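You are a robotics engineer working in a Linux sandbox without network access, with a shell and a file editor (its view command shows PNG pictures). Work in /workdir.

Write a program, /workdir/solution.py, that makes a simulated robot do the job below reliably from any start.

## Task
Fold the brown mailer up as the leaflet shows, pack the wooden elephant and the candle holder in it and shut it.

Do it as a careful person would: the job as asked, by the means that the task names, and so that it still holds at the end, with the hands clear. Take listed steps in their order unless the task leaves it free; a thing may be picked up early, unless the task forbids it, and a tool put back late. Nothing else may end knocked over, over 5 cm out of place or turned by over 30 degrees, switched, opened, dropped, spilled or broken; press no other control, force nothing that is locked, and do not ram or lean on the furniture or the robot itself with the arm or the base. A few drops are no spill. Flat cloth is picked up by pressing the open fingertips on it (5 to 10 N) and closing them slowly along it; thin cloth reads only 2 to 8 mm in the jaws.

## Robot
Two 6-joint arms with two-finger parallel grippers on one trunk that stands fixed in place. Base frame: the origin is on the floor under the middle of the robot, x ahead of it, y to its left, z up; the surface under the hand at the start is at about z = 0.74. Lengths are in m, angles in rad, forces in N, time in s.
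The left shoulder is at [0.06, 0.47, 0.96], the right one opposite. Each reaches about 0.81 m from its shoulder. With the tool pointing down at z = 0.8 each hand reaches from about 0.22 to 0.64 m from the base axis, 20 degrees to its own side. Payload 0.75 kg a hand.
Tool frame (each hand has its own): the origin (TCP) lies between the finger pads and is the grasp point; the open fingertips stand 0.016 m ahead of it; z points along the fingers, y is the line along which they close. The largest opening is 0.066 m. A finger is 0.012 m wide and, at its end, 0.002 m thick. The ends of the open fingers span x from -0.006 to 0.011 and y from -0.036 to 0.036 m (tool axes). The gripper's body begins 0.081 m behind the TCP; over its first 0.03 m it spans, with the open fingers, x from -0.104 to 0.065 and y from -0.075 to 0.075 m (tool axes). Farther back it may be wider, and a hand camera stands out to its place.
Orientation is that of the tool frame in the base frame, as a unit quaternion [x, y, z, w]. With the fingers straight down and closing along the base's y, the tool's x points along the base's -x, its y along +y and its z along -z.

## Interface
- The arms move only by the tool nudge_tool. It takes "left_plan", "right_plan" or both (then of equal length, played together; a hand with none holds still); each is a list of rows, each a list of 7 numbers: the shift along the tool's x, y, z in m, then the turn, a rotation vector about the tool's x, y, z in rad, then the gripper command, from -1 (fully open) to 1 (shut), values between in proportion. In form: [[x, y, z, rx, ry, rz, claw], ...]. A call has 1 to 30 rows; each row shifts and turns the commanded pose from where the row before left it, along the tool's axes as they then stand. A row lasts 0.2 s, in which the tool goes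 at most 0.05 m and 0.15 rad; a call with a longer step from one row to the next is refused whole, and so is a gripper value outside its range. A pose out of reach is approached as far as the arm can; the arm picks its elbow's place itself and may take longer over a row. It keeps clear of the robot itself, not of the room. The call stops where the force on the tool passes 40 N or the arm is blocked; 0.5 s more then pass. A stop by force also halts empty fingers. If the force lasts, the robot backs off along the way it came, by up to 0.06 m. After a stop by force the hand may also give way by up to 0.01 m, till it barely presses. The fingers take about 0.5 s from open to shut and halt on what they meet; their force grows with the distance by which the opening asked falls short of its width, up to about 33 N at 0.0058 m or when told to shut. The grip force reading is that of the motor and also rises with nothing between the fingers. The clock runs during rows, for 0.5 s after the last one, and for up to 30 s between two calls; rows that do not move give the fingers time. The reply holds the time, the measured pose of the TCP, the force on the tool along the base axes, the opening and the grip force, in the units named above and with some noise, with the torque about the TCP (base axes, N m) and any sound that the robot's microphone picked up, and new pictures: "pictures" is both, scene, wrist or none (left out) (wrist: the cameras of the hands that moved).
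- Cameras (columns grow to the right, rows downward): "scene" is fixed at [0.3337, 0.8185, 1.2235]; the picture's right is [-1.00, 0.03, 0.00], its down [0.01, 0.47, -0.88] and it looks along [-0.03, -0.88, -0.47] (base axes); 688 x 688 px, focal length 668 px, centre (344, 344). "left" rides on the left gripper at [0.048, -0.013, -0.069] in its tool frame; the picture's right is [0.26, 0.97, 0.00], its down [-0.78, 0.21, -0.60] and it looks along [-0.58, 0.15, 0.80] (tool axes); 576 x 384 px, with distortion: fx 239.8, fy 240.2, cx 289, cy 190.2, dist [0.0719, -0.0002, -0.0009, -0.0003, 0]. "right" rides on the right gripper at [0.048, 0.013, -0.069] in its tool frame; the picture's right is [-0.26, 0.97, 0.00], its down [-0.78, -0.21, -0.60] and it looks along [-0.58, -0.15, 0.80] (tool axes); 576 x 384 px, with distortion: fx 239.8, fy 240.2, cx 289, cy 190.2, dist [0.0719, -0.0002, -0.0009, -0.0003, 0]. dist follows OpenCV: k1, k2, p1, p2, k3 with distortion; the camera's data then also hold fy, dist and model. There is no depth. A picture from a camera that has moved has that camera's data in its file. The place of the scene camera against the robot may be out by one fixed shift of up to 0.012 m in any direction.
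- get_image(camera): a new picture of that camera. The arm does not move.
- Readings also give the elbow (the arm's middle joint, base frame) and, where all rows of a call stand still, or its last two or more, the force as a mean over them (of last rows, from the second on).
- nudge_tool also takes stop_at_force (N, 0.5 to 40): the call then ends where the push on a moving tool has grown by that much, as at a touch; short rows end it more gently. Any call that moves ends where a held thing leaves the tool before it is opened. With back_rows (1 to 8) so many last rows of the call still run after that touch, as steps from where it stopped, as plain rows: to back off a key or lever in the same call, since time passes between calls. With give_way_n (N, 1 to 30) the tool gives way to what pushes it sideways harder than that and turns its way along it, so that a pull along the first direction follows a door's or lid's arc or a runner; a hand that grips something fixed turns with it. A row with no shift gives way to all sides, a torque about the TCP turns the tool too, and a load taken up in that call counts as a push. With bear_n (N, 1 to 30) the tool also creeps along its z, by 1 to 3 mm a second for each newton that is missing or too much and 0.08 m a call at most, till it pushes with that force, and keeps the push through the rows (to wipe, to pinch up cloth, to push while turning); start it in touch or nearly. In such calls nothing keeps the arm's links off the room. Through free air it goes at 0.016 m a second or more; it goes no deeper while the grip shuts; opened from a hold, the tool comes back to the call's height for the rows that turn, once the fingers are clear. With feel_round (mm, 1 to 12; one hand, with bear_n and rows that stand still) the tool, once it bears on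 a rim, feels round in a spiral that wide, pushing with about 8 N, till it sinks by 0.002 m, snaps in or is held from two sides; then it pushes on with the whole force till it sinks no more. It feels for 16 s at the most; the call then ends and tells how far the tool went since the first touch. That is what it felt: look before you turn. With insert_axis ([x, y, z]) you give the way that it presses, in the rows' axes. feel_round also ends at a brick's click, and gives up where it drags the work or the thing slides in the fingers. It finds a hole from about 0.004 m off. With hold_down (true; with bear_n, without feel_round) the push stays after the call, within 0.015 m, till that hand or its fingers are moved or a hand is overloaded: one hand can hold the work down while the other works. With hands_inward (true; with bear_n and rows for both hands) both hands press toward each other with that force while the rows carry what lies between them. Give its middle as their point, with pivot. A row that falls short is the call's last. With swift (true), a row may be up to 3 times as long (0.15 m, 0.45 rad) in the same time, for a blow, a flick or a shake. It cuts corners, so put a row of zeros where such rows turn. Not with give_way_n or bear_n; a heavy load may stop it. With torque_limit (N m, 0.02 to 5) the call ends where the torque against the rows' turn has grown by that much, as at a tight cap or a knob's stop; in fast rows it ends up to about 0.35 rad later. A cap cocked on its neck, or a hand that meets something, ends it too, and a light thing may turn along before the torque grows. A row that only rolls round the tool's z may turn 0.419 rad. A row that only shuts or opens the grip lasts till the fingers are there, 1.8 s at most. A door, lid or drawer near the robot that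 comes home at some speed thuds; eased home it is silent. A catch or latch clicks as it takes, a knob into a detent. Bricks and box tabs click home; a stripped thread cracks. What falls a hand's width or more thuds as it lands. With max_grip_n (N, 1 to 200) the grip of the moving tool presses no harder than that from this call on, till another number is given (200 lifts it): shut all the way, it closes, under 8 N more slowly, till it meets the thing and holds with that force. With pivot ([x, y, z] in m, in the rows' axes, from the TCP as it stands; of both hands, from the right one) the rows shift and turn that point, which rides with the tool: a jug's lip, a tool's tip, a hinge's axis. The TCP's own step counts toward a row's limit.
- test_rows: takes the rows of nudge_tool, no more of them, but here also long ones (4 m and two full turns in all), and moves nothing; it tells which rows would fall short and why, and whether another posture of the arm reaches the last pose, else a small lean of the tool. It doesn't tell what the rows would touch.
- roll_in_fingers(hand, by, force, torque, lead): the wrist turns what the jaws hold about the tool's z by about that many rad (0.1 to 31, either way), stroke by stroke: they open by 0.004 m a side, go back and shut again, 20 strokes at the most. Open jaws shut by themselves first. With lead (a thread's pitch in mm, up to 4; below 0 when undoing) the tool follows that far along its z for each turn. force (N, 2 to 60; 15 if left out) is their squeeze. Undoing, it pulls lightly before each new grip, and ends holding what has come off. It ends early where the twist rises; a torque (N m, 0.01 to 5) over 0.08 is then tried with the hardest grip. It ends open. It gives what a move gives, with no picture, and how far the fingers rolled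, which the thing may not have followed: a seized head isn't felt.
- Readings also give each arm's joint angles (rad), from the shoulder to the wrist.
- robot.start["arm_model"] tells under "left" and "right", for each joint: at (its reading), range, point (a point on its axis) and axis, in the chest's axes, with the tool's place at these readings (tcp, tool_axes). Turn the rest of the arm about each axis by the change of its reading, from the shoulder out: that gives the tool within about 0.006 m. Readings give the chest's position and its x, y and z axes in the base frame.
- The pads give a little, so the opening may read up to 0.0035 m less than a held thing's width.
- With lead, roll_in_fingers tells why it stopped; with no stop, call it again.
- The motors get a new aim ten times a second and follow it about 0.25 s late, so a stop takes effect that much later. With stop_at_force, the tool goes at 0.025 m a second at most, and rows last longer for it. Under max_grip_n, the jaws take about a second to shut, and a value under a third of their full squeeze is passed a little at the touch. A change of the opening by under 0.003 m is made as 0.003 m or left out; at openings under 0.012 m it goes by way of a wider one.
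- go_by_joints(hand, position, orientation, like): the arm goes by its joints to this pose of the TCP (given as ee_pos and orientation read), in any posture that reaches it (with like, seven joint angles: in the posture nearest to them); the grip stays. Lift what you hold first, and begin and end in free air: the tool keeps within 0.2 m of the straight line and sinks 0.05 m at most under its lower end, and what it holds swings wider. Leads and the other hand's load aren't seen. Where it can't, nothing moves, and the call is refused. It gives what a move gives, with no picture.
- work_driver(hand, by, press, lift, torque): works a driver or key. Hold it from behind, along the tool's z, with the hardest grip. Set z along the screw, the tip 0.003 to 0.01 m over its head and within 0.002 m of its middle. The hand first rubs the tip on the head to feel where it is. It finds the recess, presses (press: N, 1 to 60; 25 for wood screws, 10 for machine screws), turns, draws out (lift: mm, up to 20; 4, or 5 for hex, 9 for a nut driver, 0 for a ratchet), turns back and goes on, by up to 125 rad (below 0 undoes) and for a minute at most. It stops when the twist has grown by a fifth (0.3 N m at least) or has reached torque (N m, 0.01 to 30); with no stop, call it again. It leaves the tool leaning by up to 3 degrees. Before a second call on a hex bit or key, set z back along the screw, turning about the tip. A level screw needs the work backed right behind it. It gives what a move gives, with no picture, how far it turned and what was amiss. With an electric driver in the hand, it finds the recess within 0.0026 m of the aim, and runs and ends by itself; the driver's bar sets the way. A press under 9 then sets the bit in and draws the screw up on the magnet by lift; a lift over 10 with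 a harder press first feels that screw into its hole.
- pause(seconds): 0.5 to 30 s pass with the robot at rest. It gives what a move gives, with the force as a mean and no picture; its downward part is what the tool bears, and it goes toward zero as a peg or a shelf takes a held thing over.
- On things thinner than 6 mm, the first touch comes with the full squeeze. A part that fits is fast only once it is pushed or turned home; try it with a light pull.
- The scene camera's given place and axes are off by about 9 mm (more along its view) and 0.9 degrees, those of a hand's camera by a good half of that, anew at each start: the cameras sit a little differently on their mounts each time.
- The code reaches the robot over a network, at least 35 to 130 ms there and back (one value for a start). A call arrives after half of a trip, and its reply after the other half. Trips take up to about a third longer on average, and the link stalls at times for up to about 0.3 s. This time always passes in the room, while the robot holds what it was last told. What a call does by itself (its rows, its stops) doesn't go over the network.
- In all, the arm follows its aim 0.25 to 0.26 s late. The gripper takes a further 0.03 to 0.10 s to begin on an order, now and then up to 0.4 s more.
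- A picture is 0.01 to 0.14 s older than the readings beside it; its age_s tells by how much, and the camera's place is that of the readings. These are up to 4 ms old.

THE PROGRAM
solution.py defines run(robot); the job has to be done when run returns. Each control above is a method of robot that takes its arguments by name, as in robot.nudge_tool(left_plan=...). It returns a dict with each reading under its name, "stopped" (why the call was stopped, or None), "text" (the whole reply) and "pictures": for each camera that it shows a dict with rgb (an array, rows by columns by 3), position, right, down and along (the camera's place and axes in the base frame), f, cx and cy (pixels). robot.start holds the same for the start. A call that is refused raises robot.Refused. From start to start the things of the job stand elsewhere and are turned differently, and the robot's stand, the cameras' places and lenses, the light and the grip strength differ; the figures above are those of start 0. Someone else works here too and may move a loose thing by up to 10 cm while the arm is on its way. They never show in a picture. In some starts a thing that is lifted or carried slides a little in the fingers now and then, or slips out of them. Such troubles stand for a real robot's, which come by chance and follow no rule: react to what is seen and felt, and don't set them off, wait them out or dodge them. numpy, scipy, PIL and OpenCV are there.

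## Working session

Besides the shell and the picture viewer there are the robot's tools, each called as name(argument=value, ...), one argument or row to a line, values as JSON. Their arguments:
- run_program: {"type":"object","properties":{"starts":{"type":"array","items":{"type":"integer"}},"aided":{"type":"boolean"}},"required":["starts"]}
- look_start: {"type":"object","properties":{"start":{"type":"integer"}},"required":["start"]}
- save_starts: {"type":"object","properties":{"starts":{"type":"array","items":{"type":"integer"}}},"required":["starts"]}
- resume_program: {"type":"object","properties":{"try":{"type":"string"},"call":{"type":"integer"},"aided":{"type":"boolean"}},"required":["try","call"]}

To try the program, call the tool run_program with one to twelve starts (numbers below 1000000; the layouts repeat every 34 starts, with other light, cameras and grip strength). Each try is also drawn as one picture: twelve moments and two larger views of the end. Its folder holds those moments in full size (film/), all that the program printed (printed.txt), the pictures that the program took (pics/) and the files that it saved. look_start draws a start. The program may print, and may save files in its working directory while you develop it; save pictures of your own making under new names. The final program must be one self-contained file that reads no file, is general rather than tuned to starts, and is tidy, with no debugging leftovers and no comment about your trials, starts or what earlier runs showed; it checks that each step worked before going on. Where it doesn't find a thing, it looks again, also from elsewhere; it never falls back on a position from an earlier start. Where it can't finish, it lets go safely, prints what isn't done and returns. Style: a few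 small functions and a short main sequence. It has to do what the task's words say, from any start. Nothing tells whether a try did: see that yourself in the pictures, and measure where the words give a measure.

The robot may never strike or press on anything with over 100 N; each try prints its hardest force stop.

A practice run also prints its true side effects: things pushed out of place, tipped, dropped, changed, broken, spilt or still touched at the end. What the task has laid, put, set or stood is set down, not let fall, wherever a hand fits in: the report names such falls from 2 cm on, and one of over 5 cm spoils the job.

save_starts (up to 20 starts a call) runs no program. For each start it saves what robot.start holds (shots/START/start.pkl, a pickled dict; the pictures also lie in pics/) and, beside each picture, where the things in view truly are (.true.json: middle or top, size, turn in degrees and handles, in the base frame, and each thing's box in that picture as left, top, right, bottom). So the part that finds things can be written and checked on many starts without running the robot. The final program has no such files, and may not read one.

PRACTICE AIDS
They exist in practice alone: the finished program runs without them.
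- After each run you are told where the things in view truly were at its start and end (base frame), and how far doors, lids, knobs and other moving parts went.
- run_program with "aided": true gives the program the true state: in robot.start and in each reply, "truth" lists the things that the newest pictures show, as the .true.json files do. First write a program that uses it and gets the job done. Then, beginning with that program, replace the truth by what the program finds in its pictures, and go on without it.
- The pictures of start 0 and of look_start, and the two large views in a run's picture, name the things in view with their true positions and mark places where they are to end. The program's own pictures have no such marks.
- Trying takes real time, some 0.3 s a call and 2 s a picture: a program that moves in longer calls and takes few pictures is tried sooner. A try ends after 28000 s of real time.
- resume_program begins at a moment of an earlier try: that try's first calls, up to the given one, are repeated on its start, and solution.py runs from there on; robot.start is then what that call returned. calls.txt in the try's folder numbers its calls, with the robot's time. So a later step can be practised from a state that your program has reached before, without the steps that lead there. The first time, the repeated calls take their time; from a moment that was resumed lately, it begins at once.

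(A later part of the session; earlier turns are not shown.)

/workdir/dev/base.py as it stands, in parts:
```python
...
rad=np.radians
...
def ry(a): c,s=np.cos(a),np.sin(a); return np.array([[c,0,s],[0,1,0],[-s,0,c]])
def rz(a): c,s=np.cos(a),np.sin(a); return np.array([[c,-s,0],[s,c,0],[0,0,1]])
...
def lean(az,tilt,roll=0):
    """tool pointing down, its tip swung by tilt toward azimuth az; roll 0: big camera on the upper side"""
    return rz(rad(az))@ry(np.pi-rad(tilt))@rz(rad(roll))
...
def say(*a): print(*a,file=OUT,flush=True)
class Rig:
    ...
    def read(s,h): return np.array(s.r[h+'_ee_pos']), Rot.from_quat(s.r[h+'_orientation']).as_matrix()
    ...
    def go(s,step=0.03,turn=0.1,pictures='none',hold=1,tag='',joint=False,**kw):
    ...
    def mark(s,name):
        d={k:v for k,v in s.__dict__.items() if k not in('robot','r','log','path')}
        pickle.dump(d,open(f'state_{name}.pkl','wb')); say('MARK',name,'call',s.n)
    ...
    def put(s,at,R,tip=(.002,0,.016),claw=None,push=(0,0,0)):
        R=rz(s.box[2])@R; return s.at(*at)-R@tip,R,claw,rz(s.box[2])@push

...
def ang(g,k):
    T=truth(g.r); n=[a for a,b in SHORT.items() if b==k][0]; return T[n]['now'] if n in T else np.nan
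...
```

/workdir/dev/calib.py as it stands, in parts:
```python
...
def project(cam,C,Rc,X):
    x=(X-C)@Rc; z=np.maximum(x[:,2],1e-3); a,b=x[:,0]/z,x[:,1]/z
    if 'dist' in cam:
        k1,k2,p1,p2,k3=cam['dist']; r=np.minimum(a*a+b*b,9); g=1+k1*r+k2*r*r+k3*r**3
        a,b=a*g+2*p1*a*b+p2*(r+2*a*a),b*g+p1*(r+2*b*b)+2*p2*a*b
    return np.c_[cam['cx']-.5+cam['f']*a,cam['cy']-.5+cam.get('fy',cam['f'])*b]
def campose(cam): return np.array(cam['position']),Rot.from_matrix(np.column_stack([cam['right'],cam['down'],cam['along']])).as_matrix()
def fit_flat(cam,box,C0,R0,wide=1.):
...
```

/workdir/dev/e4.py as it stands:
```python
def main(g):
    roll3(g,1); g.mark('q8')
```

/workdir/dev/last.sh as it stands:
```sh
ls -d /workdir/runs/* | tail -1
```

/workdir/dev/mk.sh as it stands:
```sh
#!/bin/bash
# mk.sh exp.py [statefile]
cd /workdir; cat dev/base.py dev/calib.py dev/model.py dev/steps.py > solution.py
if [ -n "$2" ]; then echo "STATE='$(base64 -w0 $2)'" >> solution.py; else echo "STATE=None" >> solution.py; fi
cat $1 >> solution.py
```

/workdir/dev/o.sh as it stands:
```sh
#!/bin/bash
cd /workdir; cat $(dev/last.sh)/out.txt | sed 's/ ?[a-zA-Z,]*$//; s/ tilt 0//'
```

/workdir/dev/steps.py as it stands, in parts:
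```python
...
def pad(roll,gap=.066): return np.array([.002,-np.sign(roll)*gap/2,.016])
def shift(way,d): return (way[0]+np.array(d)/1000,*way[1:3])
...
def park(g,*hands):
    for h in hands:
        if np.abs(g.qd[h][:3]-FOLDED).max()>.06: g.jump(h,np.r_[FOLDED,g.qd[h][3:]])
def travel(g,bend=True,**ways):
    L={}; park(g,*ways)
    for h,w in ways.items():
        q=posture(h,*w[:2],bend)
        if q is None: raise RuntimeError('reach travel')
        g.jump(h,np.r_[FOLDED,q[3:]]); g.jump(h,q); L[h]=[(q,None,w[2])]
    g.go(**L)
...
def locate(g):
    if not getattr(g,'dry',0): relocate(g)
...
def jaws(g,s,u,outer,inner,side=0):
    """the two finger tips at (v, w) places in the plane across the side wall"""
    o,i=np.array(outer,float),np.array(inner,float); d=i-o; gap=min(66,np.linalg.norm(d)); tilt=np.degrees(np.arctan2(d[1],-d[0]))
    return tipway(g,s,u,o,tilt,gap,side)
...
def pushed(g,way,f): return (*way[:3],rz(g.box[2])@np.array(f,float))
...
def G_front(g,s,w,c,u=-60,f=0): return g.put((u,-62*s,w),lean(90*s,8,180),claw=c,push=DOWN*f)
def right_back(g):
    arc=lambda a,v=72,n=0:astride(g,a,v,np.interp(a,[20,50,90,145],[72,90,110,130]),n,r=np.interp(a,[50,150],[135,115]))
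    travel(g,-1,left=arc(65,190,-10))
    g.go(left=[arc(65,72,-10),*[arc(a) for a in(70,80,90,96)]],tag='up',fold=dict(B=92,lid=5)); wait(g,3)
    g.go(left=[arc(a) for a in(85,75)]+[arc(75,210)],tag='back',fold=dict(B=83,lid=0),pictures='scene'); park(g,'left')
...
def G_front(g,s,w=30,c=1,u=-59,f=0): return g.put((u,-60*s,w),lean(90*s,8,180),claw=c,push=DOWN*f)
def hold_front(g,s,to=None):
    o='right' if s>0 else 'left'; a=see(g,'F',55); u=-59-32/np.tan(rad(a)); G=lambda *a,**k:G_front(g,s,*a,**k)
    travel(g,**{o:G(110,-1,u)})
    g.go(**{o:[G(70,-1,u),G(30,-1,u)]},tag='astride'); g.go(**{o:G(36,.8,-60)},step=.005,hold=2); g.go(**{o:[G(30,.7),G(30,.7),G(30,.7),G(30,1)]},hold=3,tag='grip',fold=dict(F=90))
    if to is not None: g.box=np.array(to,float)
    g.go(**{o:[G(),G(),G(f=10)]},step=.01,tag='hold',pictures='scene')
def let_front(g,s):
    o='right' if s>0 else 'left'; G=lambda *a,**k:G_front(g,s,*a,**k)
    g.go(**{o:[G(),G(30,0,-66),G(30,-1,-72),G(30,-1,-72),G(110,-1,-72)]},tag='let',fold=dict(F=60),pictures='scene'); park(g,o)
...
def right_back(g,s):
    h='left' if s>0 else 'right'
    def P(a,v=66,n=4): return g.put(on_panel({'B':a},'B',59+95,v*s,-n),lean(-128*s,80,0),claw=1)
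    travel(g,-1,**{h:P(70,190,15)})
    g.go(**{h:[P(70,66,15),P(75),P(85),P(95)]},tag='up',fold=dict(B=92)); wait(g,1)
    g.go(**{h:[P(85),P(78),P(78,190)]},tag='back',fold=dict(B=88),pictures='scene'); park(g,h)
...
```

```bash
cd /workdir; cat >> dev/steps.py <<'E'
ROLL=[((97,40),(75,96)),((97,40),(60,90)),((97,38),(50,72)),((97,30),(43,52)),((96,18),(44,32)),((96,10),(52,18)),((96,6),(60,9)),((96,5),(68,5))]
def roll3(g,s):
    h='left' if s>0 else 'right'; k=h[0]
    g.go(**{h:[jaws(g,s,-8,(185,40),(163,96)),jaws(g,s,-8,(160,40),(138,96))]},tag='again')
    for i,(x,ph) in enumerate(zip(ROLL,(55,60,82,105,125,143,155,165))):
        g.go(**{h:jaws(g,s,-8,*x,27*np.interp(i,[1.6,4.7],[0,1]))},step=.01,turn=.06,tag='roll',fold={k+'o':90,k+'t':min(ph,90),k+'i':max(0,ph-90)},pictures='scene' if i>3 else 'none')
    W=jaws(g,s,-8,(95,5),(84,5),27)
    g.go(**{h:pushed(g,W,(0,0,-5))},hold=3,tag='close',fold={k+'i':90},pictures='scene')
    g.go(**{h:pushed(g,(*W[:2],1),(0,0,-5))},hold=5,tag='pinch',pictures='both')
    g.go(**{h:pushed(g,(*W[:2],1),(0,8*s,-5))},hold=5,tag='push',pictures='scene')
    g.go(**{h:[(*W[:2],1),(*W[:2],.3)]},hold=3,tag='open',pictures='scene'); g.go(**{h:shift((*g.goal[h],.3),(0,0,100))},tag='out',pictures='scene')
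E
ls runs/053_start5 | head -20; dev/mk.sh dev/e4.py runs/053_start5/state_q7.pkl; python dev/dry.py
```

```text
calls.txt
film
film.png
log.pkl
out.txt
pics
printed.txt
solution.py
state_q6.pkl
state_q7.pkl
state_q8.pkl
calls 241
0 again (3) l.finger/li=0@0 r.finger/F=0@2
3 roll (6) l.bigcam/lw=7@5
5 roll (4) l.bigcam/lid=7@3
7 roll (2) l.finger/F=0@0 hands=16@1
8 roll (2) hands=11@1
9 close (1) l.finger/lo=1@0
10 pinch (1) l.finger/lfe=0@0 l.finger/lo=0@0 l.finger/lt=0@0 l.finger/li=0@0
```

resume_program(
  try="053_start5",
  call=227,
  aided=true,
)

```text
start 5: the program ran to its end; ended at 547 s after 16 calls; force stops 0; side effects: gift box front is still touched; picture: runs/055_start5/film.png
truly, at the start (base frame, m): brown mailer middle [0.315, -0.041, 0.741], turned -87.0 degrees; wooden elephant middle [0.385, 0.263, 0.748], turned -159.0 degrees; brown mailer inside top [0.319, -0.04, 0.743], turned -87.0 degrees; candle holder middle [0.342, -0.339, 0.75], turned -90.0 degrees; brown mailer right inner wall middle [0.325, -0.231, 0.741], turned to 0.0 degrees (shut 90.0, open 0.0); brown mailer right wall top middle [0.323, -0.198, 0.741], turned to 0.0 degrees (shut 90.0, open 0.0); brown mailer right back ear middle [0.409, -0.152, 0.741], turned to 0.0 degrees (shut 90.0, open 0.0); brown mailer right outer wall middle [0.321, -0.164, 0.741], turned to -0.0 degrees (shut 90.0, open 0.0); brown mailer right lid wing middle [0.498, -0.136, 0.741], turned to 0.0 degrees (shut 90.0, open 0.0); brown mailer right front ear middle [0.233, -0.161, 0.741], turned to -0.0 degrees (shut 90.0, open 0.0); brown mailer left outer wall middle [0.308, 0.083, 0.741], turned to -0.0 degrees (shut 90.0, open 0.0); brown mailer left wall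 top middle [0.306, 0.117, 0.741], turned to 0.0 degrees (shut 90.0, open 0.0); brown mailer left front ear middle [0.22, 0.071, 0.741], turned to -0.0 degrees (shut 90.0, open 0.0); brown mailer left inner wall middle [0.304, 0.15, 0.741], turned to 0.0 degrees (shut 90.0, open 0.0); brown mailer back wall middle [0.404, -0.036, 0.741], turned to -0.0 degrees (shut 90.0, open 0.0); brown mailer left back ear middle [0.397, 0.08, 0.741], turned to 0.0 degrees (shut 90.0, open 0.0)
truly, at the end (base frame, m): brown mailer middle [0.384, 0.001, 0.741], turned -90.0 degrees; wooden elephant middle [0.265, 0.448, 0.748], turned -160.0 degrees; brown mailer inside top [0.388, 0.001, 0.743], turned -90.0 degrees; candle holder middle [0.264, -0.451, 0.75], turned -90.0 degrees; brown mailer right front ear middle [0.35, -0.088, 0.772], turned to 93.1 degrees (shut 90.0, open 0.0); brown mailer left wall top middle [0.384, 0.091, 0.803], turned to 80.3 degrees (shut 90.0, open 0.0); brown mailer front wall middle [0.324, 0.001, 0.772], turned to 87.8 degrees (shut 90.0, open 0.0); brown mailer left lid wing middle [0.451, 0.105, 0.861], turned to -2.4 degrees (shut 90.0, open 0.0); brown mailer left inner wall middle [0.384, 0.087, 0.774], turned to 98.9 degrees (shut 90.0, open 0.0); brown mailer left outer wall middle [0.384, 0.094, 0.772], turned to 89.6 degrees (shut 90.0, open 0.0); brown mailer left front ear middle [0.35, 0.091, 0.772], turned to 89.5 degrees (shut 90.0, open 0.0); brown mailer right outer wall middle [0.384, -0.123, 0.742], turned to 0.1 degrees (shut 90.0, open 0.0); brown mailer left back ear middle [0.419, 0.091, 0.772], turned to 89.5 degrees (shut 90.0, open 0.0); brown mailer right back ear middle [0.419, -0.09, 0.772], turned to 88.1 degrees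 (shut 90.0, open 0.0); brown mailer right wall top middle [0.384, -0.157, 0.742], turned to -0.0 degrees (shut 90.0, open 0.0); brown mailer lid middle [0.451, 0.001, 0.86], turned to 0.5 degrees (shut 90.0, open 0.0)
truly, parts that move: brown mailer right inner wall turns from 90 (shut) to 0 (open) degrees: 0 at the start, 0 to 0 on the way, 0 at the end; brown mailer right wall top turns from 90 (shut) to 0 (open) degrees: 0 at the start, 0 to 0 on the way, -0 at the end; brown mailer right back ear turns from 90 (shut) to 0 (open) degrees: 0 at the start, 0 to 88.1 on the way, 88.1 at the end; brown mailer right outer wall turns from 90 (shut) to 0 (open) degrees: -0 at the start, -0 to 0.2 on the way, 0.1 at the end; brown mailer right lid wing turns from 90 (shut) to 0 (open) degrees: 0 at the start, 0 to 0.1 on the way, 0.1 at the end; brown mailer right front ear turns from 90 (shut) to 0 (open) degrees: -0 at the start, -0 to 93.1 on the way, 93.1 at the end; brown mailer left outer wall turns from 90 (shut) to 0 (open) degrees: -0 at the start, -0 to 90.2 on the way, 89.6 at the end; brown mailer left wall top turns from 90 (shut) to 0 (open) degrees: 0 at the start, 0 to 98.6 on the way, 80.3 at the end
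```

```bash
cd /workdir; dev/o.sh | tail -20
```

```text
#228 again |l e[-1  1 -1] r0 F[-7  4  4] w60  || [0.383, -0.001, 0.741] 0
#229 roll |l e[-1  1 -2] r1 F[-7  6  4] w60  || lbe=88 lo=81
#230 roll |l e[-1  0 -2] r0 F[-2  2 -6] w63  || lo=86 lt=57
#231 roll |l e[-1  0  1] r0 F[ 0  2 -4] w57  || lt=76 li=5
#232 roll |l e[ 1 -1  2] r0 F[-6  8  4] w57  || lbe=92 lo=90 lt=88 li=17
#233 roll |l e[ 0 -1  2] r0 F[-5  6  5] w54  || lt=92 li=35
#234 roll |l e[-1 -2  2] r1 F[-3  6  4] w45  || lfe=90 lt=96 li=47
  slipped in row 3
#236 roll |l e[ 3 -3  8] r1 F[-3  6 13] w36  || [0.384, -0.001, 0.741] 0 B=86 lt=99 li=52
  slipped in row 3
#238 roll |l e[ 5 -3 10] r2 F[-4 10 15] w27  || F=88 li=61
#239 close |l e[ 5 -7 10] r3 F[  8 -11   5] w21  || lt=84 li=82
#240 pinch |l e[ 5 -6 10] r2 F[ 6 -9  5] w18  || lt=78 li=91
#241 push |l e[5 0 9] r1 F[  3 -16   6] w8  || [0.384, 0.001, 0.741] 0 lbe=90 lt=73 li=108
#242 open |l e[5 0 9] r1 F[ 3 -1  0] w23  || [0.384, 0.001, 0.742] 0 lt=80 li=100
#243 out |l e[-1  3 -3] r0 F[-1  2 -6] w23  heard: click, click || [0.384, 0.001, 0.741] 0
MARK q8 call 243
```

```bash
cd /workdir; cat >> dev/steps.py <<'E'
def tipway(g,s,u,o,tilt,gap=66,side=0):
    return g.put((u,s*o[0],o[1]),lean(-90*s,tilt,90*s)@ry(rad(side)),pad(90*s,gap/1000),1-gap/33)
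def outer_wall(g,s):
    h='left' if s>0 else 'right'; k=h[0]; o=OTHER[h]; G=lambda *a,**k:G_front(g,s,*a,**k); U=-14
    travel(g,BEND_,**{h:tipway(g,s,U,(250,60),57)})
    g.go(**{o:G(55)},tag='lift',pictures='scene')
    g.go(**{h:[tipway(g,s,U,(245,12),57),tipway(g,s,U,(235,1),57),tipway(g,s,U,(215,1),57),tipway(g,s,U,(195,1),57)]},tag='under')
    g.go(**{o:[G(),G(f=10)]},step=.008,tag='down',fold={k+'o':8})
    def arc(a): return tipway(g,s,U,(93.3+102*np.cos(rad(a))+2*np.sin(rad(a)),1+102*np.sin(rad(a))),np.interp(a,[0,50],[57,70]))
    g.go(**{h:[arc(a) for a in(4,8,12,20,30,45,60,70,80,90)]},tag='raise',fold={k+'o':90},pictures='scene')
    for ph in(30,50,70,88): g.go(**{h:tipway(g,s,U,(94-42*np.sin(rad(ph)),66+42*np.cos(rad(ph))),np.interp(ph,[0,115],[70,40]),66,np.interp(ph,[40,110],[0,SD]))},step=.008,tag='bend',fold={k+'t':ph},pictures='scene' if ph>80 else 'none')
    g.go(**{h:[tipway(g,s,U,(70,100),60),tipway(g,s,U,(120,110),65),tipway(g,s,U,(185,80),70)]},tag='back',fold={k+'t':55,k+'o':50},pictures='scene')
def roll3(g,s):
    h='left' if s>0 else 'right'; k=h[0]; U=-14
    g.go(**{h:[jaws(g,s,U,(185,40),(163,96)),jaws(g,s,U,(160,40),(138,96))]},tag='again')
    for i,(x,ph) in enumerate(zip(ROLL,(55,60,82,105,125,143,155,165))):
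        g.go(**{h:jaws(g,s,U,*x,SD*np.interp(i,[1.6,4.7],[0,1]))},step=.01,turn=.06,tag='roll',fold={k+'o':90,k+'t':min(ph,90),k+'i':max(0,ph-90)},pictures='scene' if i>3 else 'none')
    W=jaws(g,s,U,(95,5),(84,5),SD)
    g.go(**{h:W},hold=3,tag='close',fold={k+'i':90},pictures='scene')
    g.go(**{h:(*W[:2],1)},hold=5,tag='pinch',pictures='both')
    g.go(**{h:pushed(g,(*W[:2],1),(0,8*s,0))},hold=5,tag='push',pictures='scene')
    g.go(**{h:[(*W[:2],1),(*W[:2],.3)]},hold=3,tag='open',pictures='scene'); g.go(**{h:shift((*g.goal[h],.3),(0,0,100))},tag='out',pictures='scene')
E
for b in 1 -1; do cat > dev/e4.py <<E
SD=6;BEND_=$b
def main(g):
    right_back(g,1); outer_wall(g,1); g.mark('q7'); roll3(g,1); g.mark('q8')
E
sed -i 's/right_back(g,1); //' dev/e4.py
dev/mk.sh dev/e4.py runs/053_start5/state_q6.pkl; python dev/dry.py q | cut -c1-150; done
```

```text
FAIL reach left roll 0 1 [ 0.7338  0.5425  1.8189  0.8897  0.5294 -3.1307]
calls 230
0  (15) l.limit=5@0 r.finger/F=0@12
    0  [ 0.6 -0.3  2.   1.4  1.   2.2] [0.9 0.6 1.6 0.1 0.8 2.4]
    1  [0.2 0.4 2.2 1.4 1.  2.2] [0.9 0.6 1.6 0.1 0.8 2.4]
    2  [0.2 0.4 2.2 1.4 1.  2.2] [0.9 0.6 1.6 0.1 0.8 2.4]
    3 lift [0.2 0.4 2.2 1.4 1.  2.2] [0.9 0.6 1.6 0.1 0.9 2.5]
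4 under (5) l.finger/table=2@2 l.finger/li=0@4
    4 under [0.3 0.6 2.1 1.7 0.9 2. ] [0.9 0.6 1.6 0.1 0.9 2.5]
5 down (5) r.finger/F=0@0
    5 down [0.3 0.6 2.1 1.7 0.9 2. ] [0.9 0.6 1.6 0.1 0.8 2.4]
    6 raise [0.5 0.5 2.1 1.8 1.  2.2] [0.9 0.6 1.6 0.1 0.8 2.4]
    7 bend [0.6 0.5 2.  1.7 0.8 2.4] [0.9 0.6 1.6 0.1 0.8 2.4]
    8 bend [0.7 0.5 1.9 1.6 0.7 2.5] [0.9 0.6 1.6 0.1 0.8 2.4]
    9 bend [0.7 0.5 1.9 1.5 0.6 2.6] [0.9 0.6 1.6 0.1 0.8 2.4]
10 bend (2) hands=17@1
    10 bend [0.8 0.5 1.8 1.4 0.5 2.7] [0.9 0.6 1.6 0.1 0.8 2.4]
    11 back [0.3 0.5 2.2 1.7 1.1 2.1] [0.9 0.6 1.6 0.1 0.8 2.4]
    12 again [0.4 0.6 2.1 1.8 1.1 2. ] [0.9 0.6 1.6 0.1 0.8 2.4]
    13 roll [0.5 0.7 2.  1.9 1.  2. ] [0.9 0.6 1.6 0.1 0.8 2.4]
    14 roll [0.6 0.6 2.  1.6 0.7 2.4] [0.9 0.6 1.6 0.1 0.8 2.4]
15 roll (6) l.limit=1@5
    15 roll [0.7 0.5 1.8 1.  0.5 3. ] [0.9 0.6 1.6 0.1 0.8 2.4]
FAIL reach left roll 0 2 [ 0.887   0.6666  1.6064 -3.0907 -0.6637  0.8596]
calls 232
0  (15) l.limit=5@0 r.finger/F=0@12
    0  [ 0.6 -0.3  2.  -1.7 -1.  -1. ] [0.9 0.6 1.6 0.1 0.8 2.4]
    1  [ 0.2  0.4  2.2 -1.7 -1.  -1. ] [0.9 0.6 1.6 0.1 0.8 2.4]
    2  [ 0.2  0.4  2.2 -1.7 -1.  -1. ] [0.9 0.6 1.6 0.1 0.8 2.4]
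    3 lift [ 0.2  0.4  2.2 -1.7 -1.  -1. ] [0.9 0.6 1.6 0.1 0.9 2.5]
4 under (5) l.finger/table=2@2 l.finger/li=0@4
    4 under [ 0.3  0.6  2.1 -1.5 -0.9 -1.1] [0.9 0.6 1.6 0.1 0.9 2.5]
5 down (5) r.finger/F=0@0
    5 down [ 0.3  0.6  2.1 -1.5 -0.9 -1.1] [0.9 0.6 1.6 0.1 0.8 2.4]
    6 raise [ 0.5  0.5  2.1 -1.3 -1.  -1. ] [0.9 0.6 1.6 0.1 0.8 2.4]
    7 bend [ 0.6  0.5  2.  -1.5 -0.8 -0.8] [0.9 0.6 1.6 0.1 0.8 2.4]
    8 bend [ 0.7  0.5  1.9 -1.5 -0.7 -0.6] [0.9 0.6 1.6 0.1 0.8 2.4]
    9 bend [ 0.7  0.5  1.9 -1.6 -0.6 -0.5] [0.9 0.6 1.6 0.1 0.8 2.4]
10 bend (2) hands=17@1
    10 bend [ 0.8  0.5  1.8 -1.7 -0.5 -0.4] [0.9 0.6 1.6 0.1 0.8 2.4]
    11 back [ 0.3  0.5  2.2 -1.5 -1.1 -1.1] [0.9 0.6 1.6 0.1 0.8 2.4]
    12 again [ 0.4  0.6  2.1 -1.4 -1.1 -1.2] [0.9 0.6 1.6 0.1 0.8 2.4]
    13 roll [ 0.5  0.7  2.  -1.3 -1.  -1.1] [0.9 0.6 1.6 0.1 0.8 2.4]
    14 roll [ 0.6  0.6  2.  -1.5 -0.7 -0.8] [0.9 0.6 1.6 0.1 0.8 2.4]
    15 roll [ 0.7  0.5  1.8 -2.1 -0.5 -0.1] [0.9 0.6 1.6 0.1 0.8 2.4]
    16 roll [ 0.8  0.6  1.7 -2.7 -0.6  0.5] [0.9 0.6 1.6 0.1 0.8 2.4]
17 roll (3) l.limit=6@2
    17 roll [ 0.9  0.6  1.6 -3.  -0.6  0.7] [0.9 0.6 1.6 0.1 0.8 2.4]
```

```bash
cd /workdir; ls runs/055_start5/pics | tail -14; python - <<'E'
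import cv2,glob,numpy as np
f=sorted(glob.glob('runs/055_start5/pics/*scene.png'))
a=[cv2.resize(cv2.imread(x)[180:480,160:460],(600,600),interpolation=cv2.INTER_CUBIC) for x in (f[2],f[-3])]
cv2.imwrite('pics/a.png',np.hstack(a))
E
```

```text
293_scene.json
293_scene.png
294_scene.json
294_scene.png
295_left.json
295_left.png
295_scene.json
295_scene.png
296_scene.json
296_scene.png
297_scene.json
297_scene.png
298_scene.json
298_scene.png
```

View /workdir/pics/a.png

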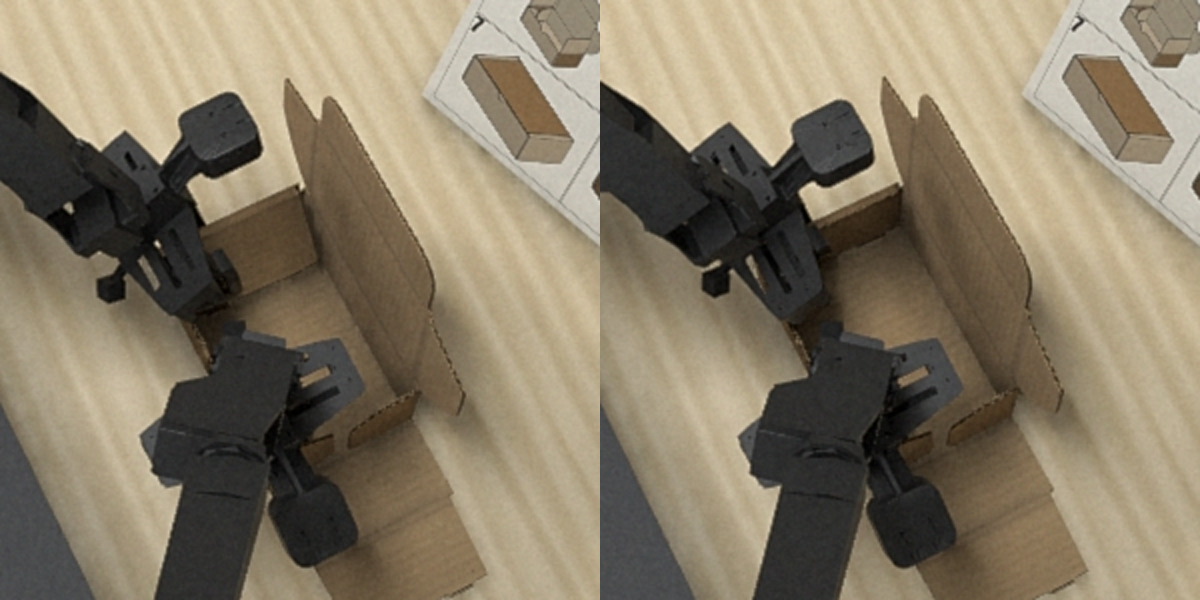

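```bash
cd /workdir; cat >> dev/steps.py <<'E'
def tipway(g,s,u,o,tilt,gap=66,side=0):
    return g.put((u,s*o[0],o[1]),lean(-90*s,tilt,-90*s)@ry(rad(-side)),pad(-90*s,gap/1000),1-gap/33)
def outer_wall(g,s):
    h='left' if s>0 else 'right'; k=h[0]; o=OTHER[h]; G=lambda *a,**k:G_front(g,s,*a,**k); U=-10
    travel(g,**{h:tipway(g,s,U,(250,60),57)})
    g.go(**{o:G(55)},tag='lift',pictures='scene')
    g.go(**{h:[tipway(g,s,U,(245,12),57),tipway(g,s,U,(235,1),57),tipway(g,s,U,(215,1),57),tipway(g,s,U,(195,1),57)]},tag='under')
    g.go(**{o:[G(),G(f=10)]},step=.008,tag='down',fold={k+'o':8})
    def arc(a): return tipway(g,s,U,(93.3+102*np.cos(rad(a))+2*np.sin(rad(a)),1+102*np.sin(rad(a))),np.interp(a,[0,50],[57,70]))
    g.go(**{h:[arc(a) for a in(4,8,12,20,30,45,60,70,80,90)]},tag='raise',fold={k+'o':90},pictures='scene')
    for ph in(30,50,70,86): g.go(**{h:tipway(g,s,U,(94-42*np.sin(rad(ph)),66+42*np.cos(rad(ph))),np.interp(ph,[0,115],[70,40]),66,np.interp(ph,[40,110],[0,20]))},step=.008,tag='bend',fold={k+'t':ph},pictures='scene' if ph>80 else 'none')
    g.go(**{h:[tipway(g,s,U,(70,100),60),tipway(g,s,U,(120,110),65),tipway(g,s,U,(185,80),70)]},tag='back',fold={k+'t':55,k+'o':50},pictures='scene')
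ROLL=[((97,40),(75,96)),((97,40),(60,90)),((97,38),(50,72)),((97,30),(43,52)),((96,18),(44,32)),((96,11),(52,18)),((96,8),(60,10)),((96,7),(68,7))]
def roll3(g,s):
    h='left' if s>0 else 'right'; k=h[0]; U=-10
    g.go(**{h:[jaws(g,s,U,(185,40),(163,96)),jaws(g,s,U,(160,40),(138,96))]},tag='again')
    for i,(x,ph) in enumerate(zip(ROLL,(55,60,82,105,125,143,155,165))):
        g.go(**{h:jaws(g,s,np.interp(i,[3,6],[U,7]),*x,28*np.interp(i,[1.4,4.2],[0,1]))},step=.01,turn=.06,tag='roll',fold={k+'o':90,k+'t':min(ph,90),k+'i':max(0,ph-90)},pictures='scene' if i>3 else 'none')
    W=jaws(g,s,7,(95,7),(84,7),28)
    g.go(**{h:W},hold=3,tag='close',fold={k+'i':90},pictures='scene')
    g.go(**{h:(*W[:2],1)},hold=5,tag='pinch',pictures='scene')
    g.go(**{h:pushed(g,(*W[:2],1),(0,8*s,0))},hold=5,tag='push',pictures='scene')
    g.go(**{h:[(*W[:2],1),(*W[:2],.3)]},hold=3,tag='open',pictures='scene'); g.go(**{h:shift((*g.goal[h],.3),rz(g.box[2])@(-50,0,100))},tag='out',pictures='scene')
    park(g,h)
E
cat > dev/e4.py <<E
def main(g):
    outer_wall(g,1); roll3(g,1); let_front(g,1); g.mark('q8'); locate(g)
    hold_front(g,-1); right_back(g,-1); outer_wall(g,-1); g.mark('q9'); roll3(g,-1); let_front(g,-1); g.mark('q10')
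E
dev/mk.sh dev/e4.py runs/053_start5/state_q6.pkl; python dev/dry.py | cut -c1-150
```

```text
calls 286
0  (15) l.limit=5@0 r.finger/F=0@12
4 under (5) l.finger/table=2@4 l.finger/li=0@4
5 down (5) r.finger/F=0@0
10 bend (2) hands=19@1
18 roll (2) hands=19@1
19 roll (2) hands=13@1 l.bigcam/lid=7@1 l.bigcam/lw=7@1 l.cam/F=5@1
20 roll (1) l.cam/lt=8@0 hands=11@0
21 close (1) l.cam/lfe=6@0 l.cam/lo=5@0 l.finger/lo=1@0
22 pinch (1) l.finger/lfe=0@0 l.finger/lbe=0@0 l.finger/lo=0@0 l.finger/lt=0@0 l.finger/li=0@0
33  (5) l.finger/F=0@2
39 up (10) r.finger/rw=0@2 r.finger/lid=1@9
41 back (8) r.limit=5@7
47 under (5) r.finger/table=2@4 r.finger/ri=0@4
48 down (5) l.finger/F=0@0
53 bend (2) hands=19@1
61 roll (2) hands=19@1
62 roll (2) hands=13@1 r.bigcam/lid=7@1 r.bigcam/rw=7@1 r.cam/F=5@1
63 roll (1) r.cam/rt=8@0 hands=11@0
64 close (1) r.cam/rfe=6@0 r.cam/ro=5@0 r.finger/ro=1@0
65 pinch (1) r.finger/rfe=0@0 r.finger/rbe=0@0 r.finger/ro=0@0 r.finger/rt=0@0 r.finger/ri=0@0
```

resume_program(
  try="053_start5",
  call=214,
  aided=true,
)

```text
start 5: the program ran to its end; ended at 588 s after 48 calls; force stops 1, the hardest at 40 N; side effects: gift box front is still touched; picture: runs/056_start5/film.png
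truly, at the start (base frame, m): brown mailer middle [0.315, -0.041, 0.741], turned -87.0 degrees; wooden elephant middle [0.385, 0.263, 0.748], turned -159.0 degrees; brown mailer inside top [0.319, -0.04, 0.743], turned -87.0 degrees; candle holder middle [0.342, -0.339, 0.75], turned -90.0 degrees; brown mailer right inner wall middle [0.325, -0.231, 0.741], turned to 0.0 degrees (shut 90.0, open 0.0); brown mailer right wall top middle [0.323, -0.198, 0.741], turned to 0.0 degrees (shut 90.0, open 0.0); brown mailer right back ear middle [0.409, -0.152, 0.741], turned to 0.0 degrees (shut 90.0, open 0.0); brown mailer right outer wall middle [0.321, -0.164, 0.741], turned to -0.0 degrees (shut 90.0, open 0.0); brown mailer right lid wing middle [0.498, -0.136, 0.741], turned to 0.0 degrees (shut 90.0, open 0.0); brown mailer right front ear middle [0.233, -0.161, 0.741], turned to -0.0 degrees (shut 90.0, open 0.0); brown mailer left outer wall middle [0.308, 0.083, 0.741], turned to -0.0 degrees (shut 90.0, open 0.0); brown mailer left wall top middle [0.306, 0.117, 0.741], turned to 0.0 degrees (shut 90.0, open 0.0); brown mailer left front ear middle [0.22, 0.071, 0.741], turned to -0.0 degrees (shut 90.0, open 0.0); brown mailer left inner wall middle [0.304, 0.15, 0.741], turned to 0.0 degrees (shut 90.0, open 0.0); brown mailer back wall middle [0.404, -0.036, 0.741], turned to -0.0 degrees (shut 90.0, open 0.0); brown mailer left back ear middle [0.397, 0.08, 0.741], turned to 0.0 degrees (shut 90.0, open 0.0)
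truly, at the end (base frame, m): brown mailer middle [0.386, 0.009, 0.752], turned -90.0 degrees; wooden elephant middle [0.265, 0.448, 0.748], turned -160.0 degrees; brown mailer inside top [0.391, 0.009, 0.753], turned -90.0 degrees; candle holder middle [0.264, -0.451, 0.75], turned -90.0 degrees; brown mailer right inner wall middle [0.386, -0.182, 0.755], turned to 0.0 degrees (shut 90.0, open 0.0); brown mailer left front ear middle [0.354, 0.101, 0.791], turned to 85.7 degrees (shut 90.0, open 0.0); brown mailer front wall middle [0.327, 0.009, 0.792], turned to 78.8 degrees (shut 90.0, open 0.0); brown mailer right wall top middle [0.386, -0.149, 0.755], turned to -0.0 degrees (shut 90.0, open 0.0); brown mailer left inner wall middle [0.397, 0.12, 0.813], turned to 59.8 degrees (shut 90.0, open 0.0); brown mailer left outer wall middle [0.39, 0.125, 0.772], turned to 43.6 degrees (shut 90.0, open 0.0); brown mailer right outer wall middle [0.386, -0.115, 0.754], turned to 0.2 degrees (shut 90.0, open 0.0); brown mailer left wall top middle [0.394, 0.147, 0.796], turned to 49.2 degrees (shut 90.0, open 0.0); brown mailer left back ear middle [0.426, 0.103, 0.776], turned to 82.1 degrees (shut 90.0, open 0.0); brown mailer right front ear middle [0.354, -0.08, 0.793], turned to 91.2 degrees (shut 90.0, open 0.0); brown mailer right back ear middle [0.426, -0.082, 0.778], turned to 88.0 degrees (shut 90.0, open 0.0); brown mailer back wall middle [0.452, 0.009, 0.772], turned to 86.1 degrees (shut 90.0, open 0.0)
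truly, parts that move: brown mailer right inner wall turns from 90 (shut) to 0 (open) degrees: 0 at the start, 0 to 0 on the way, 0 at the end; brown mailer right wall top turns from 90 (shut) to 0 (open) degrees: 0 at the start, 0 to 0 on the way, -0 at the end; brown mailer right back ear turns from 90 (shut) to 0 (open) degrees: 0 at the start, 0 to 88.1 on the way, 88 at the end; brown mailer right outer wall turns from 90 (shut) to 0 (open) degrees: -0 at the start, -0 to 0.7 on the way, 0.2 at the end; brown mailer right lid wing turns from 90 (shut) to 0 (open) degrees: 0 at the start, -23.2 to 0.1 on the way, -7.5 at the end; brown mailer right front ear turns from 90 (shut) to 0 (open) degrees: -0 at the start, -0 to 93.1 on the way, 91.2 at the end; brown mailer left outer wall turns from 90 (shut) to 0 (open) degrees: -0 at the start, -0 to 90.5 on the way, 43.6 at the end; brown mailer left wall top turns from 90 (shut) to 0 (open) degrees: 0 at the start, 0 to 98 on the way, 49.2 at the end
```

```bash
cd /workdir; dev/o.sh | tail -70 | cut -c1-170
```

```text
#218 lift |r e[-1 -1  0] r0 F[-1 -1 -4] w2  || [0.382, -0.004, 0.75] 0 tilt 8 F=81 B=87
#219 under |l e[-1  3 -1] r1 F[-7  7  6] w66  || 
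#220 down |r e[1 1 8] r0 F[ -7 -12  27] w2  || [0.383, -0.002, 0.742] 0 F=90 lo=5 lt=2 li=2
#221 raise |l e[ 0  2 -1] r0 F[-7  6  3] w66  || B=84 lbe=88 lo=83 lt=7 li=6
#222 bend |l e[0 2 0] r0 F[-2  4 -5] w66  || [0.383, -0.002, 0.741] 0 lbe=91 lo=90 lt=12 li=10
#223 bend |l e[0 1 2] r0 F[-6  7 -1] w66  || lt=29 li=13
#224 bend |l e[0 0 4] r1 F[ 4 -1  0] w66  || lt=50
#225 bend |l e[0 1 1] r0 F[-2  4  5] w65  || lbe=89 lo=87 lt=77
#226 back |l e[ 0 -2  1] r0 F[ 2 -2  2] w66  || lbe=82 lo=48 lt=37 li=2
#227 again |l e[-2  2 -1] r0 F[-6  3  5] w60  || 
#228 roll |l e[-1  1 -2] r0 F[-7  5  4] w60  || lbe=88 lo=82 lt=42
#229 roll |l e[ 0  0 -1] r0 F[-1  2 -5] w63  || lo=87 lt=51
#230 roll |l e[-1  0  2] r0 F[-3  2 -3] w57  || lo=89 lt=71 li=7
#231 roll |l e[1 0 2] r0 F[-5  8  4] w57  || [0.383, -0.001, 0.741] 0 lbe=91 lt=87 li=18
#232 roll |l e[-1 -2  2] r0 F[-4  7  4] w54  || lt=93 li=35
#233 roll |l e[-2 -2  1] r1 F[-5  7  5] w45  || lt=96 li=49
#234 roll |l e[-3 -2  2] r1 F[-5  8  3] w37  || B=86 lt=98 li=58
#235 roll |l e[-3 -5  4] r1 F[-6  8  6] w29  || li=62
#236 close |l e[-1 -4  5] r1 F[ 1 -6 -4] w12  || [0.384, -0.002, 0.741] -1 lfe=90 lt=70 li=106
#237 pinch |l e[ 0 -3  5] r1 F[ 4 -9 -3] w8  || li=110
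#238 push |l e[ 0 -1  5] r0 F[  1 -17  -4] w8  || [0.385, 0.0, 0.741] -1
#239 open |l e[2 1 5] r1 F[ 3 -3 -3] w23  || [0.385, 0.0, 0.742] -1
#240 out |l e[-2 -1 -1] r0 F[ 5 -9 -3] w23  || 
#242 let |r e[-1 -2 -2] r0 F[ 3  4 -4] w66  || [0.385, 0.0, 0.741] 0 F=53 lfe=85 rfe=91 lbe=84 li=57
MARK q8 call 243
#247 astride |l e[-2 -3  0] r0 F[ 2 -4  4] w66  || [0.393, 0.003, 0.741] -3 lbe=82 lo=46 lt=49 li=60
#249 grip |l e[ 9 -4  7] r2 F[0 4 8] w3  || [0.398, 0.006, 0.741] 0 F=82 B=84 lo=44
#250 hold |l e[ 9 -3  7] r2 F[ 8 -7 18] w3  || [0.398, 0.006, 0.742] 0
#254 up |r e[6 0 8] r2 F[12  4 -3] w66  || [0.397, 0.006, 0.745] -1 tilt 4 F=86 lbe=88 lid=6
#255 flatten |r e[ 2 -2 -1] r0 F[-8 -4  5] w2  || [0.39, 0.003, 0.742] -3 tilt 1 B=92 lid=4 rw=-23
#256 back |r e[0 1 1] r0 F[-10   0   5] w66  || [0.39, 0.003, 0.742] -3 B=90 lbe=86 lid=1 rw=-8
#261 lift |l e[3 0 1] r0 F[ 0 -1 -6] w2  || [0.387, 0.009, 0.752] 0 tilt 9 F=79 B=87 lbe=83
#262 under |r e[  3 -18   1] r1 F[ 2  2 -1] w66 stopped in row 6 (right hand): the force on the tool passed its limit at 40 N (the reading || [0.386, 0.009, 0.752] 0 tilt
RuntimeError('stopped') ['run178', 'main673', 'outer_wall652', 'go130']
```

```bash
cd /workdir; ls runs/006_start5/pics | head -40 | tr '\n' ' '; cat > /tmp/slot.py <<'E'
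import json,cv2,numpy as np,pickle,glob
NOOUT=1
exec(open('/workdir/dev/base.py').read());exec(open('/workdir/dev/calib.py').read())
st=pickle.load(open('/workdir/runs/006_start5/state_cal.pkl','rb'));box=st['box']
out=[]
for f in sorted(glob.glob('/workdir/runs/006_start5/pics/*left.png'))[1:8]:
    cam=json.load(open(f[:-3]+'json'));cam['rgb']=cv2.imread(f)[...,::-1].copy()
    try: (C,R),n,med,W=fit_flat(cam,box,*campose(cam))
    except Exception as e: print(e);continue
    U,V=np.meshgrid(np.arange(-65,65,.2),np.arange(100,72,-.2))
    P=np.c_[U.ravel(),V.ravel(),0*U.ravel()]/1000@rz(box[2]).T+[box[0],box[1],.743]
    a=project(cam,C,R,P).reshape(*U.shape,2).astype('f');im=cv2.remap(cam['rgb'][...,::-1].copy(),a[...,0],a[...,1],cv2.INTER_CUBIC)
    c=(C-[box[0],box[1],.74])@rz(box[2])*1000
    for v in(80,85,90,95): cv2.line(im,(0,int((100-v)*5)),(12,int((100-v)*5)),(0,0,255))
    cv2.putText(im,str(c.round()),(20,12),0,.4,(255,255,255));out.append(im)
cv2.imwrite('/workdir/pics/a.png',np.vstack([np.hstack(out[i:i+2]) for i in(1,3,5) if i+2<=len(out)]))
E
python /tmp/slot.py
```

```text
000_left.json 000_left.png 000_right.json 000_right.png 000_scene.json 000_scene.png 001_scene.json 001_scene.png 002_left.json 002_left.png 003_left.json 003_left.png 005_left.json 005_left.png 006_left.json 006_left.png 008_left.json 008_left.png 010_left.json 010_left.png 012_left.json 012_left.png 015_right.json 015_right.png 016_right.json 016_right.png 018_right.json 018_right.png 019_right.json 019_right.png 021_right.json 021_right.png 023_right.json 023_right.png 025_right.json 025_right.png 041_left.json 041_left.png 041_scene.json 041_scene.png 
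```

View /workdir/pics/a.png

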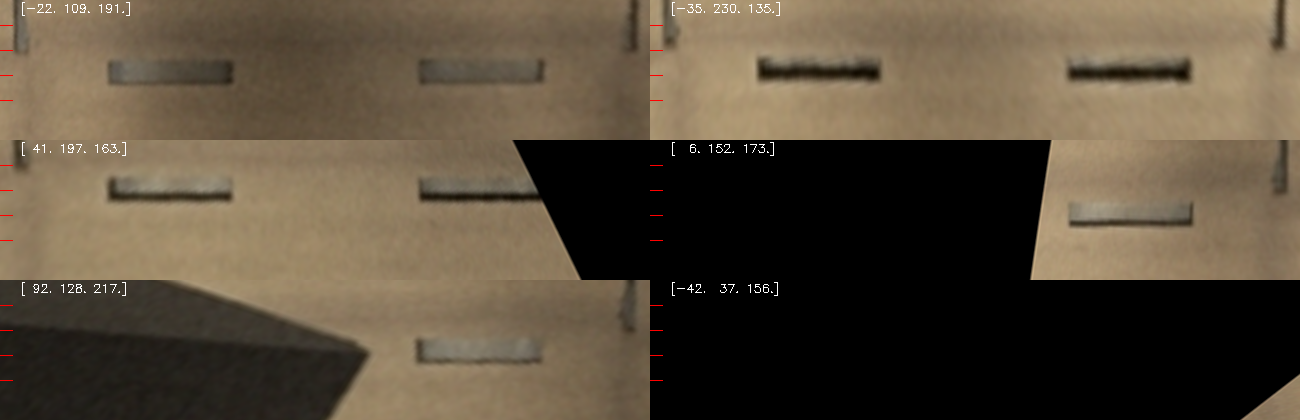

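```bash
cd /workdir; cat >> dev/steps.py <<'E'
def fine(g,s):
    if getattr(g,'dry',0): return
    k='lr'[s<0]; a=np.array([ang(g,k+x) for x in'oti']); c=rad(np.cumsum(a)); L=np.array([61,6.8,62])
    say('    ',a,'tab v %.1f w %.1f'%(93.3+L@np.cos(c),1.5+L@np.sin(c)),'F',ang(g,'F'),'B',ang(g,'B'),ang(g,k+'fe'),ang(g,k+'be'))
def roll4(g,s):
    h='left' if s>0 else 'right'; k=h[0]; U=-10
    g.go(**{h:[jaws(g,s,U,(185,40),(163,96)),jaws(g,s,U,(160,40),(138,96))]},tag='again')
    g.go(**{h:[jaws(g,s,np.interp(i,[3,6],[U,7]),*x,28*np.interp(i,[1.4,4.2],[0,1])) for i,x in enumerate(ROLL[:-1])]},step=.01,turn=.06,tag='roll',fold={k+'o':90,k+'t':90,k+'i':60},pictures='scene'); fine(g,s)
E
cat > dev/e4.py <<E
def main(g):
    roll4(g,1); g.mark('r1'); s=1;h='left'
    for v in(68,72,76,79,82):
        W=jaws(g,s,7,(96,7),(v,7),28); g.go(left=pushed(g,W,(0,(v-60)*.3,0)),hold=2,tag='close',pictures='scene'); fine(g,s)
    W=jaws(g,s,7,(95,7),(84,7),28)
    g.go(left=(*W[:2],1),hold=5,tag='pinch',pictures='scene'); fine(g,s); g.mark('r2')
    g.go(left=[(*W[:2],1),(*W[:2],.3)],hold=3,tag='open',pictures='scene'); fine(g,s)
    g.go(left=shift((*g.goal[h],.3),rz(g.box[2])@(-40,0,75)),tag='out',pictures='scene'); fine(g,s)
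    P=lambda w,f=0:pushed(g,g.put((0,89,w),lean(-90,0,-90)@ry(rad(-28)),claw=1),(0,0,-f))
    g.go(left=[P(80),P(80),P(80),P(68)],tag='above',pictures='scene'); fine(g,s)
    for f in(5,10,15): g.go(left=P(65,f),tag='press',pictures='scene'); fine(g,s)
    g.go(left=P(90),tag='off',pictures='scene'); fine(g,s)
E
dev/mk.sh dev/e4.py runs/053_start5/state_q7.pkl; python dev/dry.py | cut -c1-150
```

```text
calls 243
0 again (3) l.finger/li=0@0 r.finger/F=0@2
1 roll (31) l.finger/lo=0@6 hands=13@30 l.bigcam/lid=7@30 l.bigcam/lw=7@30 l.cam/F=5@30
2 close (1) l.cam/lt=8@0 hands=11@0
3 close (1) l.cam/lfe=7@0
4 close (1) l.cam/lo=7@0
7 pinch (1) l.finger/lfe=0@0 l.finger/lbe=0@0 l.finger/lo=0@0 l.finger/lt=0@0
```

resume_program(
  try="053_start5",
  call=227,
  aided=true,
)

```text
start 5: the program ran to its end; ended at 550 s after 17 calls; force stops 0; side effects: gift box front is still touched; picture: runs/057_start5/film.png
truly, at the start (base frame, m): brown mailer middle [0.315, -0.041, 0.741], turned -87.0 degrees; wooden elephant middle [0.385, 0.263, 0.748], turned -159.0 degrees; brown mailer inside top [0.319, -0.04, 0.743], turned -87.0 degrees; candle holder middle [0.342, -0.339, 0.75], turned -90.0 degrees; brown mailer right inner wall middle [0.325, -0.231, 0.741], turned to 0.0 degrees (shut 90.0, open 0.0); brown mailer right wall top middle [0.323, -0.198, 0.741], turned to 0.0 degrees (shut 90.0, open 0.0); brown mailer right back ear middle [0.409, -0.152, 0.741], turned to 0.0 degrees (shut 90.0, open 0.0); brown mailer right outer wall middle [0.321, -0.164, 0.741], turned to -0.0 degrees (shut 90.0, open 0.0); brown mailer right lid wing middle [0.498, -0.136, 0.741], turned to 0.0 degrees (shut 90.0, open 0.0); brown mailer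 right front ear middle [0.233, -0.161, 0.741], turned to -0.0 degrees (shut 90.0, open 0.0); brown mailer left outer wall middle [0.308, 0.083, 0.741], turned to -0.0 degrees (shut 90.0, open 0.0); brown mailer left wall top middle [0.306, 0.117, 0.741], turned to 0.0 degrees (shut 90.0, open 0.0); brown mailer left front ear middle [0.22, 0.071, 0.741], turned to -0.0 degrees (shut 90.0, open 0.0); brown mailer left inner wall middle [0.304, 0.15, 0.741], turned to 0.0 degrees (shut 90.0, open 0.0); brown mailer back wall middle [0.404, -0.036, 0.741], turned to -0.0 degrees (shut 90.0, open 0.0); brown mailer left back ear middle [0.397, 0.08, 0.741], turned to 0.0 degrees (shut 90.0, open 0.0)
truly, at the end (base frame, m): brown mailer middle [0.385, 0.002, 0.741], turned -90.0 degrees; wooden elephant middle [0.265, 0.448, 0.748], turned -160.0 degrees; brown mailer inside top [0.389, 0.002, 0.743], turned -90.0 degrees; candle holder middle [0.264, -0.451, 0.75], turned -90.0 degrees; brown mailer left wall top middle [0.386, 0.092, 0.803], turned to 88.9 degrees (shut 90.0, open 0.0); brown mailer right front ear middle [0.351, -0.087, 0.772], turned to 93.1 degrees (shut 90.0, open 0.0); brown mailer front wall middle [0.325, 0.002, 0.772], turned to 88.1 degrees (shut 90.0, open 0.0); brown mailer left inner wall middle [0.386, 0.088, 0.773], turned to 90.4 degrees (shut 90.0, open 0.0); brown mailer left outer wall middle [0.386, 0.095, 0.772], turned to 89.5 degrees (shut 90.0, open 0.0); brown mailer left front ear middle [0.352, 0.092, 0.772], turned to 89.5 degrees (shut 90.0, open 0.0); brown mailer left lid wing middle [0.45, 0.106, 0.861], turned to -2.4 degrees (shut 90.0, open 0.0); brown mailer right outer wall middle [0.384, -0.122, 0.742], turned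 to 0.1 degrees (shut 90.0, open 0.0); brown mailer right back ear middle [0.418, -0.089, 0.772], turned to 88.1 degrees (shut 90.0, open 0.0); brown mailer lid middle [0.448, 0.001, 0.86], turned to 0.7 degrees (shut 90.0, open 0.0); brown mailer right wall top middle [0.384, -0.156, 0.742], turned to -0.0 degrees (shut 90.0, open 0.0); brown mailer back wall middle [0.445, 0.001, 0.772], turned to 88.0 degrees (shut 90.0, open 0.0)
truly, parts that move: brown mailer right inner wall turns from 90 (shut) to 0 (open) degrees: 0 at the start, 0 to 0 on the way, 0 at the end; brown mailer right wall top turns from 90 (shut) to 0 (open) degrees: 0 at the start, 0 to 0 on the way, -0 at the end; brown mailer right back ear turns from 90 (shut) to 0 (open) degrees: 0 at the start, 0 to 88.1 on the way, 88.1 at the end; brown mailer right outer wall turns from 90 (shut) to 0 (open) degrees: -0 at the start, -0 to 0.2 on the way, 0.1 at the end; brown mailer right lid wing turns from 90 (shut) to 0 (open) degrees: 0 at the start, 0 to 0.1 on the way, 0.1 at the end; brown mailer right front ear turns from 90 (shut) to 0 (open) degrees: -0 at the start, -0 to 93.1 on the way, 93.1 at the end; brown mailer left outer wall turns from 90 (shut) to 0 (open) degrees: -0 at the start, -0 to 90.3 on the way, 89.5 at the end; brown mailer left wall top turns from 90 (shut) to 0 (open) degrees: 0 at the start, 0 to 93.1 on the way, 88.9 at the end
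```

```bash
cd /workdir; dev/o.sh | tail -70 | cut -c1-170
```

```text
#228 again |l e[-1  1 -2] r1 F[-6  4  4] w60  || [0.383, -0.001, 0.741] 0
#230 roll |l e[-4 -1  1] r1 F[-6  8  3] w36  || [0.384, -0.001, 0.741] 0 lfe=92 lo=89 lt=93 li=63
     [89.1 93.1 62.9] tab v 61.4 w 6.0 F 89.7 B 84.8 92.0 nan
MARK r1 call 230
#231 close |l e[-3 -1  1] r0 F[-4  6  4] w29  || lfe=90 lt=87 li=78
     [88.9 87.3 77.6] tab v 70.4 w 3.4 F 89.7 B 84.9 89.5 nan
#232 close |l e[-3 -3  0] r0 F[  2 -15  -4] w25  || li=80
     [88.9 85.9 79.6] tab v 71.0 w 3.4 F 89.5 B 84.9 89.5 nan
  slipped in row 3
#234 close |l e[-2 -2  0] r0 F[  0 -12  -4] w20  || [0.384, 0.001, 0.741] 0 lt=77 li=93
     [89.1 76.8 93.3] tab v 76.0 w 3.2 F 89.2 B 84.9 89.5 nan
#235 close |l e[-2 -2  1] r0 F[  2 -17  -3] w18  || lbe=89 lt=74 li=98
     [89.2 74.1 97.7] tab v 77.9 w 3.2 F 89.0 B 84.9 89.5 89.4
#236 close |l e[-1 -1  1] r0 F[ -1 -12  -4] w15  || [0.385, 0.001, 0.741] 0 lt=70 li=104
     [ 89.6  70.5 104.4] tab v 81.4 w 3.1 F 88.8 B 84.9 89.5 89.5
#237 pinch |l e[-1  0  0] r0 F[-1  0  0] w8  || [0.385, 0.002, 0.742] -1 F=88 lt=73 li=107
     [ 89.9  72.8 107.4] tab v 87.0 w 2.5 F 87.9 B 84.9 89.6 89.5
MARK r2 call 237
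#238 open |l e[0 0 1] r0 F[-1  0 -3] w23  || [0.385, 0.002, 0.741] 0 lt=75 li=104
     [ 89.7  74.6 104.5] tab v 85.8 w 2.4 F 87.9 B 84.9 89.5 89.5
#239 out |l e[-2  1 -4] r0 F[ 5 -9 -4] w23  || 
     [ 89.7  74.9 104.2] tab v 85.8 w 2.3 F 87.8 B 84.9 89.5 89.5
#240 above |l e[-1  1 -1] r0 F[ 0 -1  7] w0  heard: click, click || lt=80 li=99
     [89.6 80.5 98.7] tab v 85.7 w 1.7 F 87.8 B nan 89.5 89.5
#241 press |l e[-1  0  2] r0 F[-4  5 15] w0  || B=88
     [90.1 80.6 98.7] tab v 85.8 w 1.6 F 87.8 B 88.0 90.0 nan
#242 press |l e[-1  0  2] r0 F[-2  0 19] w0  || lt=84 li=95
     [90.3 83.8 95.4] tab v 85.7 w 1.2 F 87.9 B 88.0 90.0 nan
#243 press |l e[-1  1  2] r0 F[ 0 -1 24] w0  || lt=88 li=92
     [90.1 88.1 91.6] tab v 86.2 w 0.7 F 87.9 B 88.0 90.0 nan
#244 off |l e[-1  4 -3] r0 F[-1  2 -6] w0  || li=90
     [89.5 88.9 90.4] tab v 85.7 w 0.7 F 88.1 B 88.0 89.5 nan
```

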